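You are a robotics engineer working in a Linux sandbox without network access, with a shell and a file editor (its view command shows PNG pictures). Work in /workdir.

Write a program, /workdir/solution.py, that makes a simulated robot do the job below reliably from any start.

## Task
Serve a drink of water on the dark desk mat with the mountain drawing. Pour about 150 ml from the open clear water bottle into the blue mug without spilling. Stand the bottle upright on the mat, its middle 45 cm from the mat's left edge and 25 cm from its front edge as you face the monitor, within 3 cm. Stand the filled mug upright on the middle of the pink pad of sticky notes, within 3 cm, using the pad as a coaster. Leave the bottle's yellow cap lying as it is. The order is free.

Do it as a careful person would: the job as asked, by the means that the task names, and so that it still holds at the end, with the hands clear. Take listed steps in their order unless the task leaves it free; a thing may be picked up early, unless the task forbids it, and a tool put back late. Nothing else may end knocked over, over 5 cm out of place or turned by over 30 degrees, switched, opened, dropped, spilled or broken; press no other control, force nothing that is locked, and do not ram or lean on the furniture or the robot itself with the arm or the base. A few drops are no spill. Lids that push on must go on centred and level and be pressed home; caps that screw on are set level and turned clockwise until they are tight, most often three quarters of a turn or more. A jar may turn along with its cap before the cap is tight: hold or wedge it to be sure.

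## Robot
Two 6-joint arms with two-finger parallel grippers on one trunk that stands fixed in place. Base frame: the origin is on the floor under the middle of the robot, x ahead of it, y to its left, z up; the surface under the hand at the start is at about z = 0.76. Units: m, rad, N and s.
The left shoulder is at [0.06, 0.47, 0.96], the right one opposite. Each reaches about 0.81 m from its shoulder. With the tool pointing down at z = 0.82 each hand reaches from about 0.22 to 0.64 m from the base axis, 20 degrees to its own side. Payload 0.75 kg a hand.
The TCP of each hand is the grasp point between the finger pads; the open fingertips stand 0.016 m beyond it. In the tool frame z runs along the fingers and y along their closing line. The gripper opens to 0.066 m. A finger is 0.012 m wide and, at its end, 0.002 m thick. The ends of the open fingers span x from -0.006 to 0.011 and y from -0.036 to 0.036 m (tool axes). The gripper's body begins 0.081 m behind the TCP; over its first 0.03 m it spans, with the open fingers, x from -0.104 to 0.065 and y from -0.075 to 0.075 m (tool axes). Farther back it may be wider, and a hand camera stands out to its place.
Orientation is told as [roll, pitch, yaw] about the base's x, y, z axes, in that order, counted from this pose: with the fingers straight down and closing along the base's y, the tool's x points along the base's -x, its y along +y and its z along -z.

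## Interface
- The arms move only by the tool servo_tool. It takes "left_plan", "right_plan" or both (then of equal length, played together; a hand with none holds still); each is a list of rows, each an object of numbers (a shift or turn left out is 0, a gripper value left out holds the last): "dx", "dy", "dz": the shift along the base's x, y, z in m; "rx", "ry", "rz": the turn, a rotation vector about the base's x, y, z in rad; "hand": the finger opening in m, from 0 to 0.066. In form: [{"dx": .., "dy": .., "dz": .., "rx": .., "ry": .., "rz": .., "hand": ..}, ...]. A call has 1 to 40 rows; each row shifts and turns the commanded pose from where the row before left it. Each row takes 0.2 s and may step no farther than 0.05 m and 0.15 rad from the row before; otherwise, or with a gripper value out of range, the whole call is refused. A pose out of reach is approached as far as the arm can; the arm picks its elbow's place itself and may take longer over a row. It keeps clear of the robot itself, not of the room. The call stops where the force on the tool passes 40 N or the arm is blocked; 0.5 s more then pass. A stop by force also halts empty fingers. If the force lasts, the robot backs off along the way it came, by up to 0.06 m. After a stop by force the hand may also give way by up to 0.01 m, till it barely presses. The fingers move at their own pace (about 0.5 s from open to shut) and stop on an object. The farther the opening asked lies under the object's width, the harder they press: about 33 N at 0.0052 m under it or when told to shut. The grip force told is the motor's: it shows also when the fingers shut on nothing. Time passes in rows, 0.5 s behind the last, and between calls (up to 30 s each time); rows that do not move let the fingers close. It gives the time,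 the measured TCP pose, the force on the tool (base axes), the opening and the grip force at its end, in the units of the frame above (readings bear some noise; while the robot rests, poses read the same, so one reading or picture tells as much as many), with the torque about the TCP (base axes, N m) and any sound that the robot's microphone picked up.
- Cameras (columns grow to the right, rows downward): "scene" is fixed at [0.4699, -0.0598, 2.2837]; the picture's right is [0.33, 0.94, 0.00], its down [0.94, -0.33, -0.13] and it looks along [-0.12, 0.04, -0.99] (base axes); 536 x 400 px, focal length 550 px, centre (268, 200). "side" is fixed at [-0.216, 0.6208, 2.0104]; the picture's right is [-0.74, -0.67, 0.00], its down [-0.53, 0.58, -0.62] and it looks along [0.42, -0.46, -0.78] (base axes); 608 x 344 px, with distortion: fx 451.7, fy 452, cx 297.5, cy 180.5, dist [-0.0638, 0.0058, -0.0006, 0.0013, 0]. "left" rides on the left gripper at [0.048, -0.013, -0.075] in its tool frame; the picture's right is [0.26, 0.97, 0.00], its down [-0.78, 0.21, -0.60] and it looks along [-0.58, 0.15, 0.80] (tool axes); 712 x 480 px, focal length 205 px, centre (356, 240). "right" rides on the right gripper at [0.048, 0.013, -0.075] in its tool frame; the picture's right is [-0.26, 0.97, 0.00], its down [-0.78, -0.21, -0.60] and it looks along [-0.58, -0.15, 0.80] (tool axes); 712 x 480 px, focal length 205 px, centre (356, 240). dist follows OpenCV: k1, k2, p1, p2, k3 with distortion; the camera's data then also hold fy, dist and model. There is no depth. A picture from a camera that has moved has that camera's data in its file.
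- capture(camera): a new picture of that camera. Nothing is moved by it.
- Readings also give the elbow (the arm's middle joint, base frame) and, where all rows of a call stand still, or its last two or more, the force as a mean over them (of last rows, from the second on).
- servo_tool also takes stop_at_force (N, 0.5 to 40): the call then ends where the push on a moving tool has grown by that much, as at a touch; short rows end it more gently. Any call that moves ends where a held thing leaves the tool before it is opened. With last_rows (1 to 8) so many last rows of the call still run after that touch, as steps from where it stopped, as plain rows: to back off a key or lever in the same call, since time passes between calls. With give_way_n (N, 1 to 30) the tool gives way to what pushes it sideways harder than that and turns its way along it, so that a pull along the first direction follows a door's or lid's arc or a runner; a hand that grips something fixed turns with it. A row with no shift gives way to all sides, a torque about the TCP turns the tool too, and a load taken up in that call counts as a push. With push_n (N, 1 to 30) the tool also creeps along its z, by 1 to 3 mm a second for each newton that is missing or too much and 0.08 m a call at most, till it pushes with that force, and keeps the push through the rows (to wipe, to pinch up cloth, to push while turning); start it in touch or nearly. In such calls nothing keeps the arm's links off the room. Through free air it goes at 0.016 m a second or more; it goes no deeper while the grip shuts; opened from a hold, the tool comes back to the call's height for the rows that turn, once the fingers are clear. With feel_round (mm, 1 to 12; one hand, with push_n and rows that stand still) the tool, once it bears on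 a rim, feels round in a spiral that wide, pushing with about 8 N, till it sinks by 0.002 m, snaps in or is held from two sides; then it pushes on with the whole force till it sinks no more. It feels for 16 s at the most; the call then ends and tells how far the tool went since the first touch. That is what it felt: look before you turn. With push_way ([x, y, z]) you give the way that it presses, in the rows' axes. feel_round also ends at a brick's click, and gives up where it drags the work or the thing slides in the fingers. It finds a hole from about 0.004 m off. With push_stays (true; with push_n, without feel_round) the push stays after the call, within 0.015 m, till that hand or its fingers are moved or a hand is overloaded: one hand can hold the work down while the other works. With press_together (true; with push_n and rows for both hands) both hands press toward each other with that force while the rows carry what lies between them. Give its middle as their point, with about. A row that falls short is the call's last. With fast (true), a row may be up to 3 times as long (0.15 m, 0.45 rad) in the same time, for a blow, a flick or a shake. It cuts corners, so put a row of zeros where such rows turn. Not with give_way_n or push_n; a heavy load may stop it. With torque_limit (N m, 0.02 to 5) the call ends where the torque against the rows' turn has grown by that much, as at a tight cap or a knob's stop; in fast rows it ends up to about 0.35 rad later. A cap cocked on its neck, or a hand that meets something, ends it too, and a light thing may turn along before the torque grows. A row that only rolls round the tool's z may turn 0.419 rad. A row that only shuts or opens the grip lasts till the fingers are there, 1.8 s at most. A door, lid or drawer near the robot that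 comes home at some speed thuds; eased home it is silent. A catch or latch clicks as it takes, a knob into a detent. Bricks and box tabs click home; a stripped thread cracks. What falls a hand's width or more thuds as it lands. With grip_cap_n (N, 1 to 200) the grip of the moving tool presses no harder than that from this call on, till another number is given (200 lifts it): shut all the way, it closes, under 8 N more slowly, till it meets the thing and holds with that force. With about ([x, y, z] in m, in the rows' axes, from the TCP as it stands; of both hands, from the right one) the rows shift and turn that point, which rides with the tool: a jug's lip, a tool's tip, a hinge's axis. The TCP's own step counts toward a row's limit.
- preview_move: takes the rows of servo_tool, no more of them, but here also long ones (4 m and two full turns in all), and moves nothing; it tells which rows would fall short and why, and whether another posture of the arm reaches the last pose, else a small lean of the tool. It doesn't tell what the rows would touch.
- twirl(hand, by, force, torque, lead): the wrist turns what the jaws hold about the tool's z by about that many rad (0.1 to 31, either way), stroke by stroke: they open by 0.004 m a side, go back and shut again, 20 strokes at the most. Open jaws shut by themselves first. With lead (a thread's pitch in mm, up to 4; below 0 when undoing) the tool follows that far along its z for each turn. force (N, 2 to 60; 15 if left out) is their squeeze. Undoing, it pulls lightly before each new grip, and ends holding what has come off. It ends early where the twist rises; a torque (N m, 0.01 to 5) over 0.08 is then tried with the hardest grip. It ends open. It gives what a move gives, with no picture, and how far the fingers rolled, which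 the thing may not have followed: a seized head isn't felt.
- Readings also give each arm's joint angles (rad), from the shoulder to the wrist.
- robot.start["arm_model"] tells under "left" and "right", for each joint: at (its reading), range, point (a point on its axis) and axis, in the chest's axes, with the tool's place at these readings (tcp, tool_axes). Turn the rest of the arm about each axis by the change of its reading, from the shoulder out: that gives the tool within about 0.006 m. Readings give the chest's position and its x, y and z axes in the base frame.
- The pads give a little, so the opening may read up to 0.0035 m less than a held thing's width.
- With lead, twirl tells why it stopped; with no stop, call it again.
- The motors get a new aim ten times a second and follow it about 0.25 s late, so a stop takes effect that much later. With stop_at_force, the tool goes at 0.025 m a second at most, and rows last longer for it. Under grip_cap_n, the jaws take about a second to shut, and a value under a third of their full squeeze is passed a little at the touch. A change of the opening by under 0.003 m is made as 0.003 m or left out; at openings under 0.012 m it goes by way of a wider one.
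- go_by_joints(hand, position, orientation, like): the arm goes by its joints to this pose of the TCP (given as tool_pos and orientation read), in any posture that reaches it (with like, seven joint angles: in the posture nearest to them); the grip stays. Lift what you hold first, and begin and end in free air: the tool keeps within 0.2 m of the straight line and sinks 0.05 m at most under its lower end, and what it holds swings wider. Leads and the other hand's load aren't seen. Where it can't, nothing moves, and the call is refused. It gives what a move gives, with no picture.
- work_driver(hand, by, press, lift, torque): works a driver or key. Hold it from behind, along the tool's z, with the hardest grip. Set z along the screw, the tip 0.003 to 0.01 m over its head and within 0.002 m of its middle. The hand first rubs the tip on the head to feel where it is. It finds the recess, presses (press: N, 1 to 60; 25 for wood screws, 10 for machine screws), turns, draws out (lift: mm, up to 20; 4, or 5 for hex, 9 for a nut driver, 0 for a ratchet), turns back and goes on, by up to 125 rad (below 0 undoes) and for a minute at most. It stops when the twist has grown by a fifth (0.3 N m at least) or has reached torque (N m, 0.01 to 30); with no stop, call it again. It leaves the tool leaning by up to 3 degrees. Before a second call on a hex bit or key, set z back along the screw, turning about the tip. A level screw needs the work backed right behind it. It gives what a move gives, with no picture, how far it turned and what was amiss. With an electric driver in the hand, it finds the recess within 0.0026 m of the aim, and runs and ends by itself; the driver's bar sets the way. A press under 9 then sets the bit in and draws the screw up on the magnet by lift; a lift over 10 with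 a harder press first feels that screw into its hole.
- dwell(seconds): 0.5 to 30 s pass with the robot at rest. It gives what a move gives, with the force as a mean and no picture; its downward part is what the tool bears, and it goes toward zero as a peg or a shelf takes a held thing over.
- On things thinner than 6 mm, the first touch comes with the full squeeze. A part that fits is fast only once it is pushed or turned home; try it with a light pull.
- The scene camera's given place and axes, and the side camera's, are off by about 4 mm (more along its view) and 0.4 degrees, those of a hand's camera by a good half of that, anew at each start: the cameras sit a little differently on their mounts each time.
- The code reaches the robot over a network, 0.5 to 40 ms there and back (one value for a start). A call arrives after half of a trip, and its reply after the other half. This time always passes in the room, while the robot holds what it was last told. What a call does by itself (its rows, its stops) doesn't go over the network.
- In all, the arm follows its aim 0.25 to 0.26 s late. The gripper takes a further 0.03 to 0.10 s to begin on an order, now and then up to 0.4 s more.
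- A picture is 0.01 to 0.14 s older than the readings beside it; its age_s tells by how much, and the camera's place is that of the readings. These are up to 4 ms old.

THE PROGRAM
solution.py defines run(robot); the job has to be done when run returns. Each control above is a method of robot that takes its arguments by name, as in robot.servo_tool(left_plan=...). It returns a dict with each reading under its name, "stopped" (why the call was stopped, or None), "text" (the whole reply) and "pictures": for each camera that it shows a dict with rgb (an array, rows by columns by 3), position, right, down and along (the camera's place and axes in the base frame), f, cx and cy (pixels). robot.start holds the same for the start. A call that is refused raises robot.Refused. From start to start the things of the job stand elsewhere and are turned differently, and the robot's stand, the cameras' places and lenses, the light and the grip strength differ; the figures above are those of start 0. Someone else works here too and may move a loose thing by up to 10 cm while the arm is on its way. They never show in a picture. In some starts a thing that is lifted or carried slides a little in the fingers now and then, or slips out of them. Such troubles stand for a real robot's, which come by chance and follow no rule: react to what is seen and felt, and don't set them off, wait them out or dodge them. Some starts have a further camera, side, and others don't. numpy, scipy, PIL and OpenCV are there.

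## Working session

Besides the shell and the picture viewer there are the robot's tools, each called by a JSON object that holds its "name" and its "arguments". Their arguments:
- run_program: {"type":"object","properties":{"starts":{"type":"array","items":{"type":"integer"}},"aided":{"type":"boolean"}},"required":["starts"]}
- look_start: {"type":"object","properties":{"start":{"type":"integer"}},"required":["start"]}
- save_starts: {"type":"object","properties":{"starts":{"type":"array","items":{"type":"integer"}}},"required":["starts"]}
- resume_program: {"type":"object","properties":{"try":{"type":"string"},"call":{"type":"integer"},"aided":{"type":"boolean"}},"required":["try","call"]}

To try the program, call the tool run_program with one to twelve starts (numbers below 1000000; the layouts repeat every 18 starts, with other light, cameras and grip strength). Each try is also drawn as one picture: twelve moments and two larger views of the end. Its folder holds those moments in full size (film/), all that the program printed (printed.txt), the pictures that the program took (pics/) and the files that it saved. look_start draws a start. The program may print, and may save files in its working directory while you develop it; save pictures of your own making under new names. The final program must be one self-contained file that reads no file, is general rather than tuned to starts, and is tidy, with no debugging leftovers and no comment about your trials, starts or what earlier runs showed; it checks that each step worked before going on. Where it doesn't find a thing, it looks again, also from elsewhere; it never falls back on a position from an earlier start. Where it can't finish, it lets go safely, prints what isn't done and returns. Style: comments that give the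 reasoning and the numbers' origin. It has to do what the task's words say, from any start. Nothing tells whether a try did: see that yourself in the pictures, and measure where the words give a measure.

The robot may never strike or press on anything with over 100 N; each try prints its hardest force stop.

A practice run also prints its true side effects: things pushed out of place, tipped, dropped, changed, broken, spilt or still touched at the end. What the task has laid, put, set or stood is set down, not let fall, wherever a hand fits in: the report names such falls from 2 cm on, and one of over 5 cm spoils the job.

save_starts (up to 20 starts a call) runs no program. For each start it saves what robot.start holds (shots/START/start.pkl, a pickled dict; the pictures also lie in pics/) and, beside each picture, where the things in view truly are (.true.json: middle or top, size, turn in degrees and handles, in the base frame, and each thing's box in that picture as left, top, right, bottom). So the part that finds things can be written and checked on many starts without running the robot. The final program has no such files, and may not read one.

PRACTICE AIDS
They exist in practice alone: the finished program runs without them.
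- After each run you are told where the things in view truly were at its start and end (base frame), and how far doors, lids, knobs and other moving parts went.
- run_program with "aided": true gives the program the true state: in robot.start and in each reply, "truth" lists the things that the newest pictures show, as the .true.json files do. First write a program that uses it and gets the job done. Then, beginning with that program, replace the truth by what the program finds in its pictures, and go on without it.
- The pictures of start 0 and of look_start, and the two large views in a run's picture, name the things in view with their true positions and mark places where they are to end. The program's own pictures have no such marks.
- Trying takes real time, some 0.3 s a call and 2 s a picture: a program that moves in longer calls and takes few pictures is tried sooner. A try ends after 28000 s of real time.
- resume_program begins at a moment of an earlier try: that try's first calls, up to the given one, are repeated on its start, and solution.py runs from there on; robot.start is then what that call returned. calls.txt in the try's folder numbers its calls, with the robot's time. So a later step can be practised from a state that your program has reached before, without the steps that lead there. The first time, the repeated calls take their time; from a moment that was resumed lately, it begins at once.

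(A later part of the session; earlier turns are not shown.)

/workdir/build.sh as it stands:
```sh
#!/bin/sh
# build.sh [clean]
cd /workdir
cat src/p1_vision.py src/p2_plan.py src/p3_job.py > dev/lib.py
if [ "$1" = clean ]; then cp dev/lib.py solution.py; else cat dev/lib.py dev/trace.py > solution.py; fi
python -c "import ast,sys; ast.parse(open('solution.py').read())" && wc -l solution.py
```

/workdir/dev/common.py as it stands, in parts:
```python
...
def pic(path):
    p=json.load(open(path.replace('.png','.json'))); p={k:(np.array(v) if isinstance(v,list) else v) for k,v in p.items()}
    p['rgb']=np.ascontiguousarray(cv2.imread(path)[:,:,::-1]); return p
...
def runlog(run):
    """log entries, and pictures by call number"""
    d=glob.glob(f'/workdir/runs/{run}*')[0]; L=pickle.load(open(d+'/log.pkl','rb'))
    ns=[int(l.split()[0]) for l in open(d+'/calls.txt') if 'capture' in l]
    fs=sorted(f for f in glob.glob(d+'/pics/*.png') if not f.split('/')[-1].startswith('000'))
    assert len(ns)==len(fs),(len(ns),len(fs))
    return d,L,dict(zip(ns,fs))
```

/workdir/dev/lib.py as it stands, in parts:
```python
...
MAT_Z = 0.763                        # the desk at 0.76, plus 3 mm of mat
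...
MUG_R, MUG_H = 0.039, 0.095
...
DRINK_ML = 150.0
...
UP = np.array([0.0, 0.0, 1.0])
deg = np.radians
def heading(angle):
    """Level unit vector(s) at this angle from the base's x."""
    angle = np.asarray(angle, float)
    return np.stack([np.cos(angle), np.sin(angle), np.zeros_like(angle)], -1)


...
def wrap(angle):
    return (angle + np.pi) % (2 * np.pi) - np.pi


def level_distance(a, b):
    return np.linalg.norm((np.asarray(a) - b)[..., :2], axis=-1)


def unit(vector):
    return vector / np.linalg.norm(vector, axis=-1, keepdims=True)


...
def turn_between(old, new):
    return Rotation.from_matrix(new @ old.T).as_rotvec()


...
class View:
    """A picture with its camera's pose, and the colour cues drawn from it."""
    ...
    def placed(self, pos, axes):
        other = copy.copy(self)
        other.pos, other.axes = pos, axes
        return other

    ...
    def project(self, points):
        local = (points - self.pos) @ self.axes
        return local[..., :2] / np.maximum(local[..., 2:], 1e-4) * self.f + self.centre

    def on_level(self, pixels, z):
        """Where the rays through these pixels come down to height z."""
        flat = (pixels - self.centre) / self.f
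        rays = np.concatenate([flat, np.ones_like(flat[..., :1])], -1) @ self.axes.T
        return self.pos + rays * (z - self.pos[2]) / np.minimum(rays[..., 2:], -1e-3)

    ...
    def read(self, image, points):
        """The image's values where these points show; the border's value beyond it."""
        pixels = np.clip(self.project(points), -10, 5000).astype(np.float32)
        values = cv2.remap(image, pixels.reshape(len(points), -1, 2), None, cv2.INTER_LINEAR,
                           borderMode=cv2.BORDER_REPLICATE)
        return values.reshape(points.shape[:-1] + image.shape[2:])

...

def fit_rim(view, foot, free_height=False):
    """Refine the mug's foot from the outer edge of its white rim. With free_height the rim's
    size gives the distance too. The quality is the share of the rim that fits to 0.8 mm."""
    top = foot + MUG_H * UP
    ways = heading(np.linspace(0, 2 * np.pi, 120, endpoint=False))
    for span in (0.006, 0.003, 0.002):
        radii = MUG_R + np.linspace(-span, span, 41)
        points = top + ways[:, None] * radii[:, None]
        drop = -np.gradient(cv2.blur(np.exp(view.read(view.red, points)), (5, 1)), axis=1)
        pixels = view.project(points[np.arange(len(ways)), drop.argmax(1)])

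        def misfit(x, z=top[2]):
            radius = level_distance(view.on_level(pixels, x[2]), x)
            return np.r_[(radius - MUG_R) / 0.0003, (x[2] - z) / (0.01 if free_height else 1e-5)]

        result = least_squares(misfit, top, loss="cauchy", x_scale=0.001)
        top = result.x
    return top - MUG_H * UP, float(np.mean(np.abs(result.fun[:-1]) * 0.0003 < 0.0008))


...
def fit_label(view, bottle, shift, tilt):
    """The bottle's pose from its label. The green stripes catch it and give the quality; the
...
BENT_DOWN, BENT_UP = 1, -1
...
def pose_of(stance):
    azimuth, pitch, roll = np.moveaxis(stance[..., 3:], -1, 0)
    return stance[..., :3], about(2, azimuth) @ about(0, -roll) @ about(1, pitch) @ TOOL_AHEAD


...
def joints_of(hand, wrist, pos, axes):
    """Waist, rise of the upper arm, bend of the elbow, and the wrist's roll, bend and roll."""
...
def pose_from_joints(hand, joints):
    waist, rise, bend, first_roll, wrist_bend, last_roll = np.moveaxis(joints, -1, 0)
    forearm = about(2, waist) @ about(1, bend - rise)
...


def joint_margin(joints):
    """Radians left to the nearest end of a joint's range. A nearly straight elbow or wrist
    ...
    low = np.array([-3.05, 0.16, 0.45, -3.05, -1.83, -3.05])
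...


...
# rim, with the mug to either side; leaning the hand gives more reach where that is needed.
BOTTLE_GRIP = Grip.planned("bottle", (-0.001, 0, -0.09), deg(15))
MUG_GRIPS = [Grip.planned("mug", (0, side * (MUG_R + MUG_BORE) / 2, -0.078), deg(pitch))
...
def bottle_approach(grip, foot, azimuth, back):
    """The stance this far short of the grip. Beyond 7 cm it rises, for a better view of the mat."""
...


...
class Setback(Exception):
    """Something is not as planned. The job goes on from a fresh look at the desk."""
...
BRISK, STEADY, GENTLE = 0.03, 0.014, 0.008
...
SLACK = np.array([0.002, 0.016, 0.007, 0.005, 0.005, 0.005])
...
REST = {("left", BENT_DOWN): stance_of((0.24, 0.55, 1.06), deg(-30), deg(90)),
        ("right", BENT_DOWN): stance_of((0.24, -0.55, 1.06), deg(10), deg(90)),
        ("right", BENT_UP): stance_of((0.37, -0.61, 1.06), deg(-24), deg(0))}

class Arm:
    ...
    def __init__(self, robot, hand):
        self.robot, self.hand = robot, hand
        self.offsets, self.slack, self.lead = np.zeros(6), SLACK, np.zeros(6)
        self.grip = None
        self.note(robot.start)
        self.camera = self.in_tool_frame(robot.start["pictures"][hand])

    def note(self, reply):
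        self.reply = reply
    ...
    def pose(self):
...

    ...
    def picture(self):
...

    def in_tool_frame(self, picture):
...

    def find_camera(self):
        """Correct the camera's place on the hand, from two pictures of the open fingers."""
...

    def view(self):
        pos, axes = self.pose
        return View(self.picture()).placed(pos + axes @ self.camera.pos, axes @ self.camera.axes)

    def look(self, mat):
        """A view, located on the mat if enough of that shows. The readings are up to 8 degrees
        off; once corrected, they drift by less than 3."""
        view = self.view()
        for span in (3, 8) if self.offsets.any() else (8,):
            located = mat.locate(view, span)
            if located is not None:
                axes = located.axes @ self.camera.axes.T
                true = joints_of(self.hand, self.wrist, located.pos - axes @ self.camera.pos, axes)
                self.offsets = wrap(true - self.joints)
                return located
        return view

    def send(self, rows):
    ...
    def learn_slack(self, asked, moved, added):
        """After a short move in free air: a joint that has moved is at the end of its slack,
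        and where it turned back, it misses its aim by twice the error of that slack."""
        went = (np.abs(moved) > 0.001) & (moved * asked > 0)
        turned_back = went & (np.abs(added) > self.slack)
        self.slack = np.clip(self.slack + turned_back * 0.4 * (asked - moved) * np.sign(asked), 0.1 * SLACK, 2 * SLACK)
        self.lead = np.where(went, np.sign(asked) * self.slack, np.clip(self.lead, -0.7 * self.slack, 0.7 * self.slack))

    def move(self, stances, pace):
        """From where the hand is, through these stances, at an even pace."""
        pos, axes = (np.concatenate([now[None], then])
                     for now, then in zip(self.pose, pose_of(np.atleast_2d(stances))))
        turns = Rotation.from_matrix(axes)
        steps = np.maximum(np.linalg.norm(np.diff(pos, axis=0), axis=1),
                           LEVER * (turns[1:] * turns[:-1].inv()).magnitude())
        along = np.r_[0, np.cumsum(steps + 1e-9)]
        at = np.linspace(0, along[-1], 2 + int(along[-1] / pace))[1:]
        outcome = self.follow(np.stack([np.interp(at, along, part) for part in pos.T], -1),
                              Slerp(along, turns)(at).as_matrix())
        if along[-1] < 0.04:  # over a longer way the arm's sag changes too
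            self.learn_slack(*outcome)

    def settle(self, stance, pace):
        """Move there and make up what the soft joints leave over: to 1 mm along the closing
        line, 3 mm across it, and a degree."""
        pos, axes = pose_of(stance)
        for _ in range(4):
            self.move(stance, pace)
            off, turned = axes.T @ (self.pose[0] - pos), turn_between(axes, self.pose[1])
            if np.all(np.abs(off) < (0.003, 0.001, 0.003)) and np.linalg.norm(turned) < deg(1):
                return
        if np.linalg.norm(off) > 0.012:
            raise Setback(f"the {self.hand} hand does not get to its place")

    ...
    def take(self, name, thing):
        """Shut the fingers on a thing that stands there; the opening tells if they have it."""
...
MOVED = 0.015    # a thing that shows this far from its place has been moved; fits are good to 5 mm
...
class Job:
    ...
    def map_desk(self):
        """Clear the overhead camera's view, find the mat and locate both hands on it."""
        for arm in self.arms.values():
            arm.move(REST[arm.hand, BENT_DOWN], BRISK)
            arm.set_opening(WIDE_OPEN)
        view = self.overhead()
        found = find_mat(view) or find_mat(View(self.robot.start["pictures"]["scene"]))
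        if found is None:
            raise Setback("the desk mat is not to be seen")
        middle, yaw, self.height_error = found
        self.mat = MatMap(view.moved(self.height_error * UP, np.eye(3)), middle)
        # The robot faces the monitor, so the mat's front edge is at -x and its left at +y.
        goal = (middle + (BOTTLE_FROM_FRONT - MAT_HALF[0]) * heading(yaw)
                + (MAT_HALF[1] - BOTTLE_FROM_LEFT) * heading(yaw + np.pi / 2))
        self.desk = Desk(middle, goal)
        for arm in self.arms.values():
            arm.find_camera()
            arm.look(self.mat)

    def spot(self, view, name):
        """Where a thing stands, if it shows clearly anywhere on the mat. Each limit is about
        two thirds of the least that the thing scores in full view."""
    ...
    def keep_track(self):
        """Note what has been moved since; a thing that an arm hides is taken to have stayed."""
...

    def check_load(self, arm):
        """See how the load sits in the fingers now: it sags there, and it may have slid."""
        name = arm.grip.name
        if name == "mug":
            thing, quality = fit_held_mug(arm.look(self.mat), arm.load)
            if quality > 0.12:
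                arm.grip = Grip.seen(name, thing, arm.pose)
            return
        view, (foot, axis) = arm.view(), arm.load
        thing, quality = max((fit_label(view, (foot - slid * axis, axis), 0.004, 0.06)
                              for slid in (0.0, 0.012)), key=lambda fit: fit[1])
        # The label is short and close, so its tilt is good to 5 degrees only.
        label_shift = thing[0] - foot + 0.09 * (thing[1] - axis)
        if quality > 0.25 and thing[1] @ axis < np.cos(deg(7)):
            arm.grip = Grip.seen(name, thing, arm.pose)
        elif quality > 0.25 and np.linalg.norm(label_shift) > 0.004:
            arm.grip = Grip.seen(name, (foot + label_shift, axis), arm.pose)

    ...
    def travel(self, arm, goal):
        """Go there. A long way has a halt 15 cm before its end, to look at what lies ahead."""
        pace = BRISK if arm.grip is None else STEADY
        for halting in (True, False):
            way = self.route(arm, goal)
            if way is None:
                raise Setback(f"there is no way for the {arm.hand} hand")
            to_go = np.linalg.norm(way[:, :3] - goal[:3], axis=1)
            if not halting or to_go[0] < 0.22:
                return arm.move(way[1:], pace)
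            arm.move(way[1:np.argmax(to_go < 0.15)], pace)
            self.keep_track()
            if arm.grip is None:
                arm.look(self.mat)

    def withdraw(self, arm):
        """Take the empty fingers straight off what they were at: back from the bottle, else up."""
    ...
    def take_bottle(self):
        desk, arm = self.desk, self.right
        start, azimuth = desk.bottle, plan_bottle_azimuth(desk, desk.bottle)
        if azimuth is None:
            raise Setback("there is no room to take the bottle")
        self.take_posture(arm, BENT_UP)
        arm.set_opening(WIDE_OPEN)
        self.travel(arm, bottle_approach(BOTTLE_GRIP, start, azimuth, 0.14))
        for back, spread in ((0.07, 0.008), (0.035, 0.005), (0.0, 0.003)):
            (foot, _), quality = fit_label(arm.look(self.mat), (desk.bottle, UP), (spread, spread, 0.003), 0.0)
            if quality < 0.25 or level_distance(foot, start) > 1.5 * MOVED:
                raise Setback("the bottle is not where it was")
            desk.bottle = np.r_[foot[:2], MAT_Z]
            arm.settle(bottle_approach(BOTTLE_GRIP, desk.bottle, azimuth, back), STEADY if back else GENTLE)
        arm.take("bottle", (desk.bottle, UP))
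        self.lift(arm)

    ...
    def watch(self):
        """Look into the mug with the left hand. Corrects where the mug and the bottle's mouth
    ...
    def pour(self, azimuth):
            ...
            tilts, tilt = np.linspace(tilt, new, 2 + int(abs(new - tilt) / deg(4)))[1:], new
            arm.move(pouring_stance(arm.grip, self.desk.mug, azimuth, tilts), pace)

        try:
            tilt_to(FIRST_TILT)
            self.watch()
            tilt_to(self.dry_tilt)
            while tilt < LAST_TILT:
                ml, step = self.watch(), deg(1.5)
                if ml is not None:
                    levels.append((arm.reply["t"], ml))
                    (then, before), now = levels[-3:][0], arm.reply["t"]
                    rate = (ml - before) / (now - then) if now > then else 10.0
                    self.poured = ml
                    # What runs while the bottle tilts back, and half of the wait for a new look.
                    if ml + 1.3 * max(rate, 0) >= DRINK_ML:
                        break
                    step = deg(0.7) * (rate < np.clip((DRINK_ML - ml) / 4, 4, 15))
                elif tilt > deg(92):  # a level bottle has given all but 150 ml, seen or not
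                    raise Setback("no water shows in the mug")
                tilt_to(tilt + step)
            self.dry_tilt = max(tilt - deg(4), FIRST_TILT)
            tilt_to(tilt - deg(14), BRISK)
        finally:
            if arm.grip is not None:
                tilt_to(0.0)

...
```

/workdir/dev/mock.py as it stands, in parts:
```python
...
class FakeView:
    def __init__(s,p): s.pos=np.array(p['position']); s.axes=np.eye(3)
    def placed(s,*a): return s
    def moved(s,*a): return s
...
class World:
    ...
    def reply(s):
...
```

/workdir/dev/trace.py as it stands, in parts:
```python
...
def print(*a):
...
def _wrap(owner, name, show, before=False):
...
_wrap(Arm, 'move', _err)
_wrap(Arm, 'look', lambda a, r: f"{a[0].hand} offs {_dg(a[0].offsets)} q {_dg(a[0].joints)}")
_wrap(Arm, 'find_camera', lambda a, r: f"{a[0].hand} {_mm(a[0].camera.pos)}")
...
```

View /workdir/v/a.png

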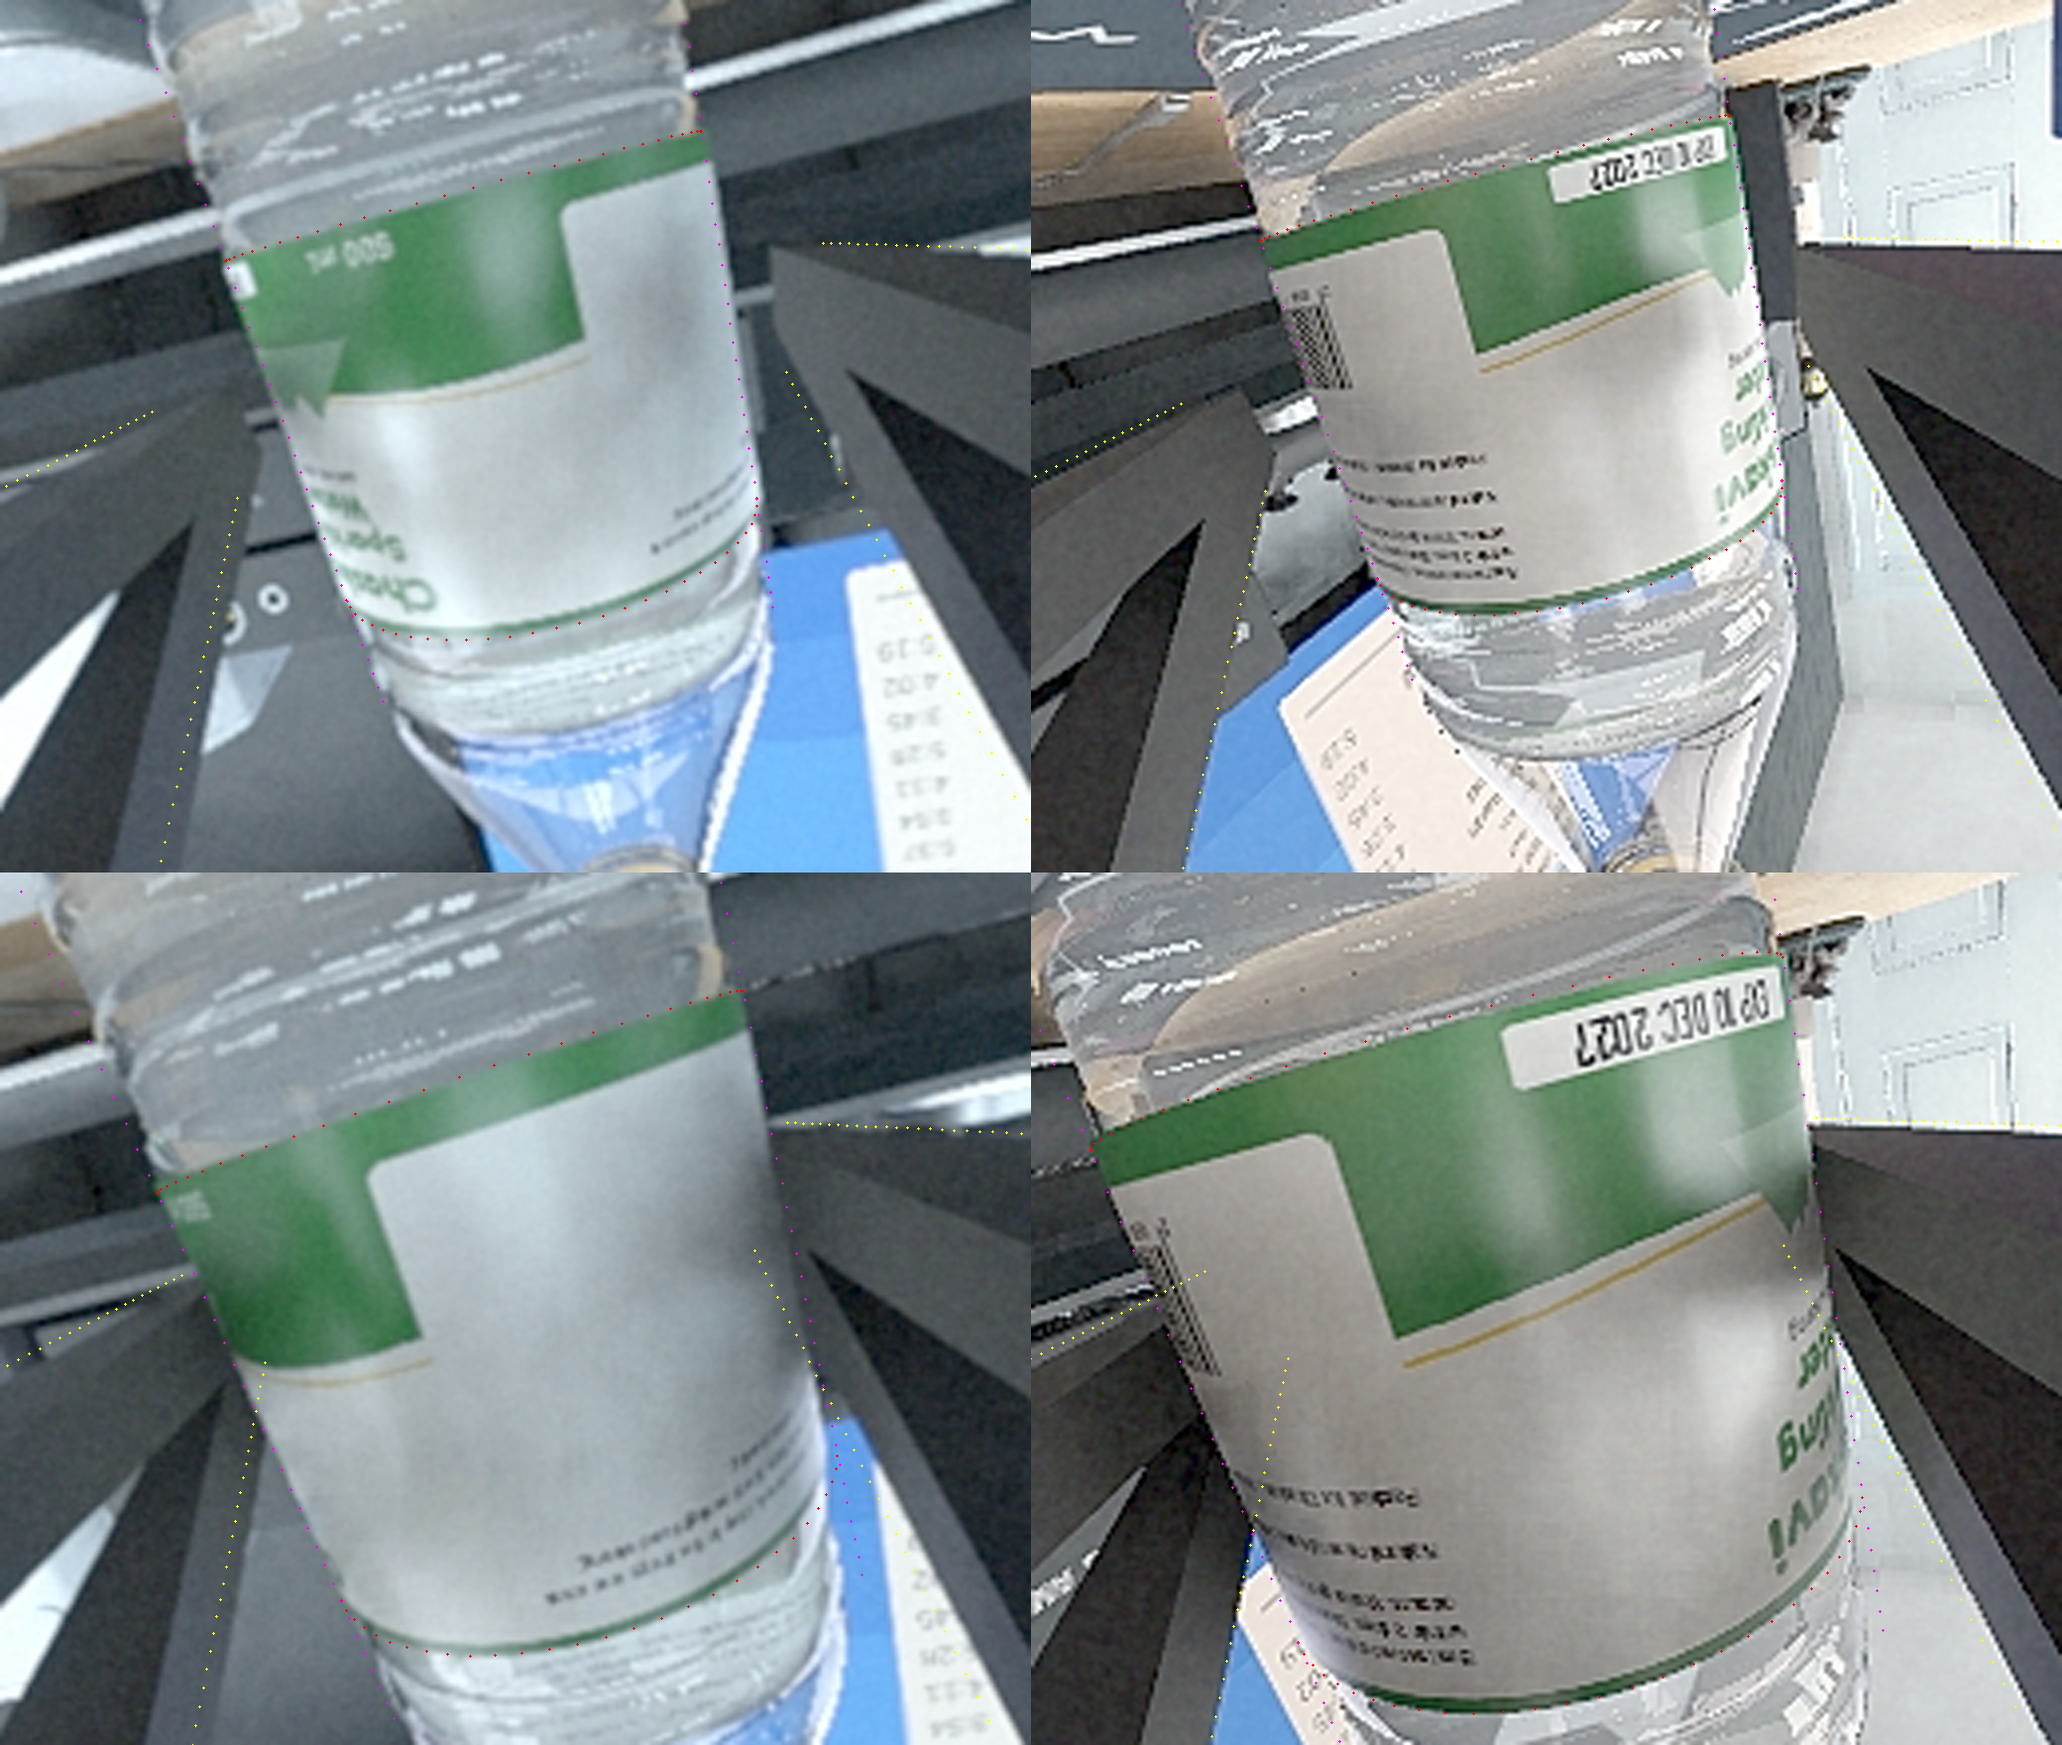

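```bash
cd /workdir; cp -r src /tmp/src_v6; python - <<'E'
import re
def sub(path, old, new):
    s=open(path).read(); assert s.count(old)==1,(path,old[:60],s.count(old)); open(path,'w').write(s.replace(old,new))
J='src/p3_job.py'; P='src/p2_plan.py'; V='src/p1_vision.py'
sub(J,'deg(-24), deg(0))}','deg(-24), deg(2))}')
sub(J,'''        self.note(robot.start)
        self.camera = self.in_tool_frame(robot.start["pictures"][hand])
''','''        self.note(robot.start)
        self.camera = self.in_tool_frame(robot.start["pictures"][hand])
        self.first_joints = self.joints
''')
sub(J,'''    def view(self):
        pos, axes = self.pose
        return View(self.picture()).placed(pos + axes @ self.camera.pos, axes @ self.camera.axes)

    def look(self, mat):
        """A view, located on the mat if enough of that shows. The readings are up to 8 degrees
        off; once corrected, they drift by less than 3."""
        view = self.view()
        for span in (3, 8) if self.offsets.any() else (8,):
            located = mat.locate(view, span)
            if located is not None:
                axes = located.axes @ self.camera.axes.T
                true = joints_of(self.hand, self.wrist, located.pos - axes @ self.camera.pos, axes)
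                self.offsets = wrap(true - self.joints)
                return located
        return view
''','''    def mounted(self, view, joints):
        pos, axes = pose_from_joints(self.hand, joints + self.offsets)
        return view.placed(pos + axes @ self.camera.pos, axes @ self.camera.axes)

    def view(self):
        return self.mounted(View(self.picture()), self.joints)

    def correct(self, pose, joints):
        """Note that the hand truly had this pose when its joints read so."""
        self.offsets = wrap(joints_of(self.hand, self.wrist, *pose) - joints)

    def locate(self, mat, view, joints):
        """The view, located on the mat if enough of that shows. The readings are up to 8 degrees
        off; once corrected, they drift by less than 3."""
        view = self.mounted(view, joints)
        for span in (3, 8) if self.offsets.any() else (8,):
            located = mat.locate(view, span)
            if located is not None:
                axes = located.axes @ self.camera.axes.T
                self.correct((located.pos - axes @ self.camera.pos, axes), joints)
                return located
        return view

    def look(self, mat):
        return self.locate(mat, View(self.picture()), self.joints)
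''')
sub(J,'0.1 * SLACK, 2 * SLACK)','0.4 * SLACK, 1.6 * SLACK)')
sub(J,'if along[-1] < 0.04:  #','if along[-1] < 0.02:  #')
sub(J,'''to 1 mm along the closing
        line, 3 mm across it, and a degree."""''','''to 3 mm and a degree."""''')
sub(J,'''            off, turned = axes.T @ (self.pose[0] - pos), turn_between(axes, self.pose[1])
            if np.all(np.abs(off) < (0.003, 0.001, 0.003)) and np.linalg.norm(turned) < deg(1):
                return
        if np.linalg.norm(off) > 0.012:''','''            off = np.linalg.norm(self.pose[0] - pos)
            if off < 0.003 and np.linalg.norm(turn_between(axes, self.pose[1])) < deg(1):
                return
        if off > 0.012:''')
sub(J,'''            arm.find_camera()
            arm.look(self.mat)
''','''            arm.find_camera()
            arm.locate(self.mat, arm.camera, arm.first_joints)
            if not arm.offsets.any():
                arm.look(self.mat)
''')
sub(J,'''            if arm.grip is None:
                arm.look(self.mat)

    def withdraw''','''            if arm.grip is None and arm.wrist == BENT_DOWN:
                arm.look(self.mat)

    def withdraw''')
sub(J,'''        self.travel(arm, bottle_approach(BOTTLE_GRIP, start, azimuth, 0.14))
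        for back, spread in ((0.07, 0.008), (0.035, 0.005), (0.0, 0.003)):
            (foot, _), quality = fit_label(arm.look(self.mat), (desk.bottle, UP), (spread, spread, 0.003), 0.0)
            if quality < 0.25 or level_distance(foot, start) > 1.5 * MOVED:
                raise Setback("the bottle is not where it was")
            desk.bottle = np.r_[foot[:2], MAT_Z]
            arm.settle(bottle_approach(BOTTLE_GRIP, desk.bottle, azimuth, back), STEADY if back else GENTLE)
        arm.take("bottle", (desk.bottle, UP))
''','''        short = lambda back: bottle_approach(BOTTLE_GRIP, desk.bottle, azimuth, back)
        self.travel(arm, short(0.14))
        self.keep_track()
        # From the side, the mat's waves are too easily mistaken for each other. So here it is
        # the bottle that tells where the hand is.
        for spread, backs in ((0.012, [0.075]), (0.005, [0.06, 0.045]), (0.003, [0.034, 0.024, 0.012, 0.0])):
            pos, axes = arm.pose
            arm.correct((pos + start - self.sight_bottle(start, spread), axes), arm.joints)
            for back in backs:  # each step makes up for the one before, and no joint turns back
                arm.move(short(back), STEADY if back > 0.07 else GENTLE)
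        # The jaws have 1 mm to spare, so a fingertip may have rolled the bottle on a little.
        for _ in range(3):
            desk.bottle = self.sight_bottle(desk.bottle, 0.005)
            if (short(0.0)[:3] - arm.pose[0]) @ heading(azimuth) < 0.004:
                break
            arm.move(short(0.0), GENTLE)
        arm.take("bottle", (desk.bottle, UP))
''')
sub(J,'''    def check_load(self, arm):''','''    def sight_bottle(self, expected, spread):
        """The bottle's foot in the right hand's view, searched for within about spread."""
        (foot, _), quality = fit_label(self.right.view(), (expected, UP), spread, 0.0)
        if quality < 0.25 or level_distance(self.desk.bottle, expected) > MOVED:
            raise Setback("the bottle is not where it was")
        return foot

    def check_load(self, arm):''')
sub(J,'''                ml, step = self.watch(), deg(1.5)
                if ml is not None:
                    levels.append((arm.reply["t"], ml))
                    (then, before), now = levels[-3:][0], arm.reply["t"]
                    rate = (ml - before) / (now - then) if now > then else 10.0
                    self.poured = ml
                    # What runs while the bottle tilts back, and half of the wait for a new look.
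                    if ml + 1.3 * max(rate, 0) >= DRINK_ML:
                        break
                    step = deg(0.7) * (rate < np.clip((DRINK_ML - ml) / 4, 4, 15))
                elif tilt > deg(92):  # a level bottle has given all but 150 ml, seen or not
                    raise Setback("no water shows in the mug")
''','''                ml, now = self.watch(), arm.reply["t"]
                if ml is not None:
                    levels.append((now, ml))
                    (then, before), self.poured = levels[-3:][0], ml
                    rate = (ml - before) / (now - then) if now > then else 15.0
                    # The next look is 0.8 s away; stop at the one that is nearer to the mark.
                    if ml + 0.4 * max(rate, 0) >= DRINK_ML:
                        break
                    step = deg(0.7) * (rate < np.clip((DRINK_ML - ml) / 4, 4, 15))
                elif levels:  # the line has been lost: wait for it, but never tilt on blindly
                    step = 0.0
                    if now > levels[-1][0] + 3:
                        break
                elif tilt < deg(92):
                    step = deg(1.5) if tilt < deg(76) else deg(1)
                else:  # a level bottle has given all but 150 ml, seen or not
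                    raise Setback("no water shows in the mug")
''')
sub(P,'(-0.001, 0, -0.09), deg(15))','(-0.005, 0, -0.09), deg(15))')
sub(V,'''def fit_rim(view, foot, free_height=False):
    """Refine the mug's foot from the outer edge of its white rim. With free_height the rim's
    size gives the distance too. The quality is the share of the rim that fits to 0.8 mm."""''','''def fit_rim(view, foot):
    """Refine the mug's foot from the outer edge of its white rim. The quality is the share of
    the rim that fits to 0.8 mm."""''')
sub(V,'''        pixels = view.project(points[np.arange(len(ways)), drop.argmax(1)])

        def misfit(x, z=top[2]):
            radius = level_distance(view.on_level(pixels, x[2]), x)
            return np.r_[(radius - MUG_R) / 0.0003, (x[2] - z) / (0.01 if free_height else 1e-5)]

        result = least_squares(misfit, top, loss="cauchy", x_scale=0.001)
        top = result.x
    return top - MUG_H * UP, float(np.mean(np.abs(result.fun[:-1]) * 0.0003 < 0.0008))
''','''        edge = points[np.arange(len(ways)), drop.argmax(1), :2]
        result = least_squares(lambda xy: level_distance(edge, xy) - MUG_R, top[:2],
                               loss="cauchy", f_scale=0.0003, x_scale=0.001, gtol=None)
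        top[:2] = result.x
    return top - MUG_H * UP, float(np.mean(np.abs(result.fun) < 0.0008))
''')
T='dev/trace.py'
sub(T,"_wrap(Arm, 'look', lambda","_wrap(Arm, 'correct', lambda")
E
./build.sh; cd dev; cat > /tmp/t.py <<'E'
import sys; sys.path.insert(0,'/workdir/dev')
from common import *
from lib import *
np.set_printoptions(precision=2,suppress=True,linewidth=200)
print(joint_margin(joints_of('right',BENT_UP,*pose_of(REST['right',BENT_UP]))))
d,L,P=runlog('006_start3')
for e in [e for e in L if e['kind']=='rim'][::4]:
    v=View(pic(P[e['n']])).placed(e['pos'],e['axes']); f,q=fit_rim(v,e['start']); print(e['n'],(f-e['fit'][0])*1000,round(q,2),round(e['fit'][1],2))
# label capture range on the far look
for run,n in (('006_start3',49),('006_start8',55),('006_start8',80),('006_start8',70)):
    d,L,P=runlog(run); e=[e for e in L if e['kind']=='fit_label' and e['n']==n][0]; v=View(pic(P[n])).placed(e['pos'],e['axes']); f0=e['fit'][0][0]
    rng=np.random.default_rng(0); out=[]
    for i in range(10):
        off=unit(rng.normal(size=3))*0.018
        (f,_),q=fit_label(v,(f0+off,UP),0.012,0.0); out.append((round(np.linalg.norm(f-f0)*1000),round(q,2)))
    print(run,n,[(int(a),float(b)) for a,b in out])
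E
python /tmp/t.py
```

```text
1596 solution.py
0.34973093034889846
8 [-0. -0.  0.] 0.67 0.67
37 [-0.  0. -0.] 0.61 0.61
43 [ 0.07 -0.    0.01] 0.75 0.7
60 [-0.  0. -0.] 0.51 0.51
69 [-0.01  0.01  0.  ] 0.85 0.84
77 [ 0.01  0.   -0.  ] 0.89 0.9
85 [ 0.04 -0.01 -0.  ] 0.91 0.93
93 [-0.01 -0.03 -0.01] 0.9 0.91
101 [-0.01 -0.03 -0.01] 0.83 0.83
109 [-0.03 -0.04 -0.01] 0.84 0.84
117 [-0.   -0.   -0.01] 0.84 0.85
126 [-0.   -0.03 -0.01] 0.69 0.7
138 [ 0. -0.  0.] 0.57 0.57
006_start3 49 [(0, 0.44999998807907104), (0, 0.44999998807907104), (0, 0.44999998807907104), (0, 0.44999998807907104), (0, 0.44999998807907104), (0, 0.44999998807907104), (0, 0.44999998807907104), (0, 0.44999998807907104), (0, 0.44999998807907104), (0, 0.44999998807907104)]
006_start8 55 [(23, 0.5400000214576721), (23, 0.5400000214576721), (23, 0.5400000214576721), (23, 0.5400000214576721), (23, 0.5400000214576721), (23, 0.5400000214576721), (23, 0.5400000214576721), (23, 0.5400000214576721), (23, 0.5400000214576721), (23, 0.5400000214576721)]
006_start8 80 [(0, 0.5400000214576721), (0, 0.5400000214576721), (0, 0.5400000214576721), (0, 0.5400000214576721), (0, 0.5400000214576721), (0, 0.5400000214576721), (0, 0.5400000214576721), (0, 0.5400000214576721), (0, 0.5400000214576721), (0, 0.5400000214576721)]
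006_start8 70 [(48, 0.5099999904632568), (0, 0.550000011920929), (0, 0.550000011920929), (0, 0.550000011920929), (0, 0.550000011920929), (0, 0.550000011920929), (0, 0.550000011920929), (0, 0.550000011920929), (0, 0.550000011920929), (0, 0.550000011920929)]
```

```bash
cd /workdir; cat > dev/ed.py <<'E'
def sub(path, old, new):
    path='/workdir/'+path; s=open(path).read(); assert s.count(old)==1,(path,old[:60],s.count(old)); open(path,'w').write(s.replace(old,new))
J='src/p3_job.py'; P='src/p2_plan.py'; V='src/p1_vision.py'; T='dev/trace.py'
E
cd dev; python - <<'E'
from ed import *
sub(J,'''    def sight_bottle(self, expected, spread):
        """The bottle's foot in the right hand's view, searched for within about spread."""
        (foot, _), quality = fit_label(self.right.view(), (expected, UP), spread, 0.0)
        if quality < 0.25 or level_distance(self.desk.bottle, expected) > MOVED:
''','''    def sight_bottle(self, spread):
        """The bottle's foot in the right hand's view, within about spread of its known place."""
        view, known = self.right.view(), self.desk.bottle
        (foot, _), quality = max((fit_label(view, (known, UP), share * spread, 0.0)
                                  for share in (0.5, 1.0)), key=lambda fit: fit[1])
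        if quality < 0.25 or np.linalg.norm(foot - known) > MOVED + spread:
''')
sub(J,'''        self.keep_track()
        # From the side,''','''        self.keep_track()
        if level_distance(desk.bottle, start) > MOVED:
            raise Setback("the bottle has been moved")
        # From the side,''')
sub(J,'self.sight_bottle(start, spread)','self.sight_bottle(spread)')
sub(J,'self.sight_bottle(desk.bottle, 0.005)','self.sight_bottle(0.005)')
sub('dev/mock.py',"    def placed(s,*a): return s","    axes=np.eye(3)\n    def placed(s,*a): return s")
E
cd ..; ./build.sh; cd dev; (python mock.py plain 1 0 3 8 > /tmp/m0.txt 2>&1; python mock.py slip 1 > /tmp/m1.txt 2>&1) & (timeout 550 python mock.py mug 1 > /tmp/m2.txt 2>&1); wait; cat /tmp/m0.txt /tmp/m1.txt /tmp/m2.txt | cut -c1-330
```

```text
1600 solution.py
0 OK  lm rb ml 150 fill 444 t 131 calls 81 pics 63 gap (0.012, 'right@88') jm 0.33 cpu 2
3 OK  lm rb ml 150 fill 329 t 139 calls 85 pics 68 gap (0.013, 'right@90') jm 0.34 cpu 2
8 OK  lm rb rm ml 151 fill 448 t 167 calls 97 pics 73 gap (0.012, 'right@103') jm 0.28 cpu 4
0 OK  lm rb rb ml 154 fill 391 t 157 calls 99 pics 75 gap (0.012, 'right@109') jm 0.23 cpu 2
1 OK  lm rb ml 154 fill 339 t 135 calls 83 pics 67 gap (0.013, 'right@109') jm 0.22 cpu 1
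2 OK  lm lm rb ml 148 fill 389 t 147 calls 89 pics 70 gap (0.014, 'right@122') jm 0.27 cpu 1
3 OK  lm rb rb ml 153 fill 309 t 176 calls 107 pics 83 gap (0.013, 'right@147') jm 0.20 cpu 3
4 OK  lm rb rb ml 154 fill 412 t 156 calls 94 pics 72 gap (0.012, 'right@148') jm 0.25 cpu 3
5 OK  lm rm rb ml 151 fill 478 t 149 calls 89 pics 68 gap (0.013, 'right@111') jm 0.34 cpu 3
6 OK  lm rb rb ml 150 fill 269 t 166 calls 104 pics 81 gap (0.014, 'right@114') jm 0.24 cpu 3
7 OK  lm rb ml 151 fill 365 t 128 calls 77 pics 66 gap (0.012, 'right@79') jm 0.34 cpu 3
8 OK  lm rb rm rm ml 152 fill 399 t 188 calls 110 pics 80 gap (0.013, 'right@110') jm 0.26 cpu 4
9 OK  lm rb rb rm ml 151 fill 445 t 200 calls 119 pics 85 gap (0.012, 'right@123') jm 0.26 cpu 3
10 OK  lm rb rb rm ml 154 fill 373 t 201 calls 116 pics 87 gap (0.012, 'right@143') jm 0.26 cpu 4
11 OK  lm lm rb ml 149 fill 297 t 161 calls 97 pics 77 gap (0.014, 'right@108') jm 0.25 cpu 4
12 OK  rb lm lm ml 153 fill 446 t 149 calls 90 pics 69 gap (0.012, 'right@59') jm 0.20 cpu 2
13 OK  lm lm rb ml 151 fill 293 t 156 calls 94 pics 75 gap (0.014, 'right@102') jm 0.34 cpu 2
14 OK  lm rb ml 153 fill 291 t 139 calls 87 pics 71 gap (0.013, 'right@111') jm 0.26 cpu 2
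15 OK  lm rb rb rm ml 156 fill 393 t 202 calls 121 pics 89 gap (0.013, 'right@143') jm 0.34 cpu 6
16 OK  rb rm rm ml 149 fill 453 t 150 calls 87 pics 69 gap (0.013, 'right@64') jm 0.33 cpu 6
17 OK  lm rb ml 153 fill 295 t 134 calls 81 pics 69 gap (0.012, 'right@109') jm 0.23 cpu 1
0 OK  lm rb ml 154 fill 391 t 141 calls 85 pics 69 gap (0.012, 'right@116') jm 0.23 cpu 1
1 OK  lm rb ml 150 fill 339 t 149 calls 88 pics 72 gap (0.014, 'right@121') jm 0.22 cpu 1
2 OK  lm rb ml 149 fill 389 t 141 calls 82 pics 68 gap (0.013, 'right@112') jm 0.27 cpu 3
3 OK  lm rb ml 151 fill 309 t 153 calls 91 pics 74 gap (0.014, 'right@101') jm 0.33 cpu 2
4 OK  lm rb ml 154 fill 412 t 148 calls 83 pics 69 gap (0.013, 'right@135') jm 0.32 cpu 3
5 OK  lm rb ml 150 fill 478 t 141 calls 79 pics 65 gap (0.013, 'right@103') jm 0.34 cpu 3
6 OK  lm rb ml 150 fill 269 t 153 calls 92 pics 76 gap (0.014, 'right@101') jm 0.34 cpu 2
7 OK  lm rb ml 151 fill 365 t 141 calls 84 pics 70 gap (0.012, 'right@93') jm 0.34 cpu 3
8 OK  lm rb rm ml 152 fill 399 t 182 calls 104 pics 79 gap (0.013, 'right@104') jm 0.27 cpu 5
9 OK  lm rb rm ml 152 fill 445 t 174 calls 103 pics 75 gap (0.013, 'right@98') jm 0.29 cpu 3
10 OK  rb rm ml 156 fill 373 t 148 calls 86 pics 71 gap (0.009, 'right@91') jm 0.33 cpu 3
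11 OK  lm rb ml 149 fill 297 t 155 calls 91 pics 75 gap (0.013, 'right@127') jm 0.25 cpu 3
12 OK  lm rb ml 156 fill 446 t 143 calls 84 pics 68 gap (0.012, 'left@37') jm 0.24 cpu 2
13 OK  lm rb ml 150 fill 293 t 150 calls 88 pics 74 gap (0.013, 'right@124') jm 0.34 cpu 2
14 OK  lm rb ml 153 fill 291 t 148 calls 90 pics 75 gap (0.013, 'right@121') jm 0.26 cpu 2
15 OK  rb rm ml 152 fill 393 t 151 calls 86 pics 71 gap (0.014, 'right@70') jm 0.33 cpu 4
16 OK  lm rb rm ml 153 fill 453 t 174 calls 101 pics 77 gap (0.012, 'right@102') jm 0.33 cpu 2
17 OK  lm rb ml 152 fill 295 t 150 calls 89 pics 75 gap (0.014, 'right@115') jm 0.23 cpu 1
```

```bash
cd /workdir/dev; (for m in bottle pad; do python mock.py $m 1 > /tmp/m_$m.txt 2>&1; done) > /dev/null 2>&1 &
```

```text
(no output)
```

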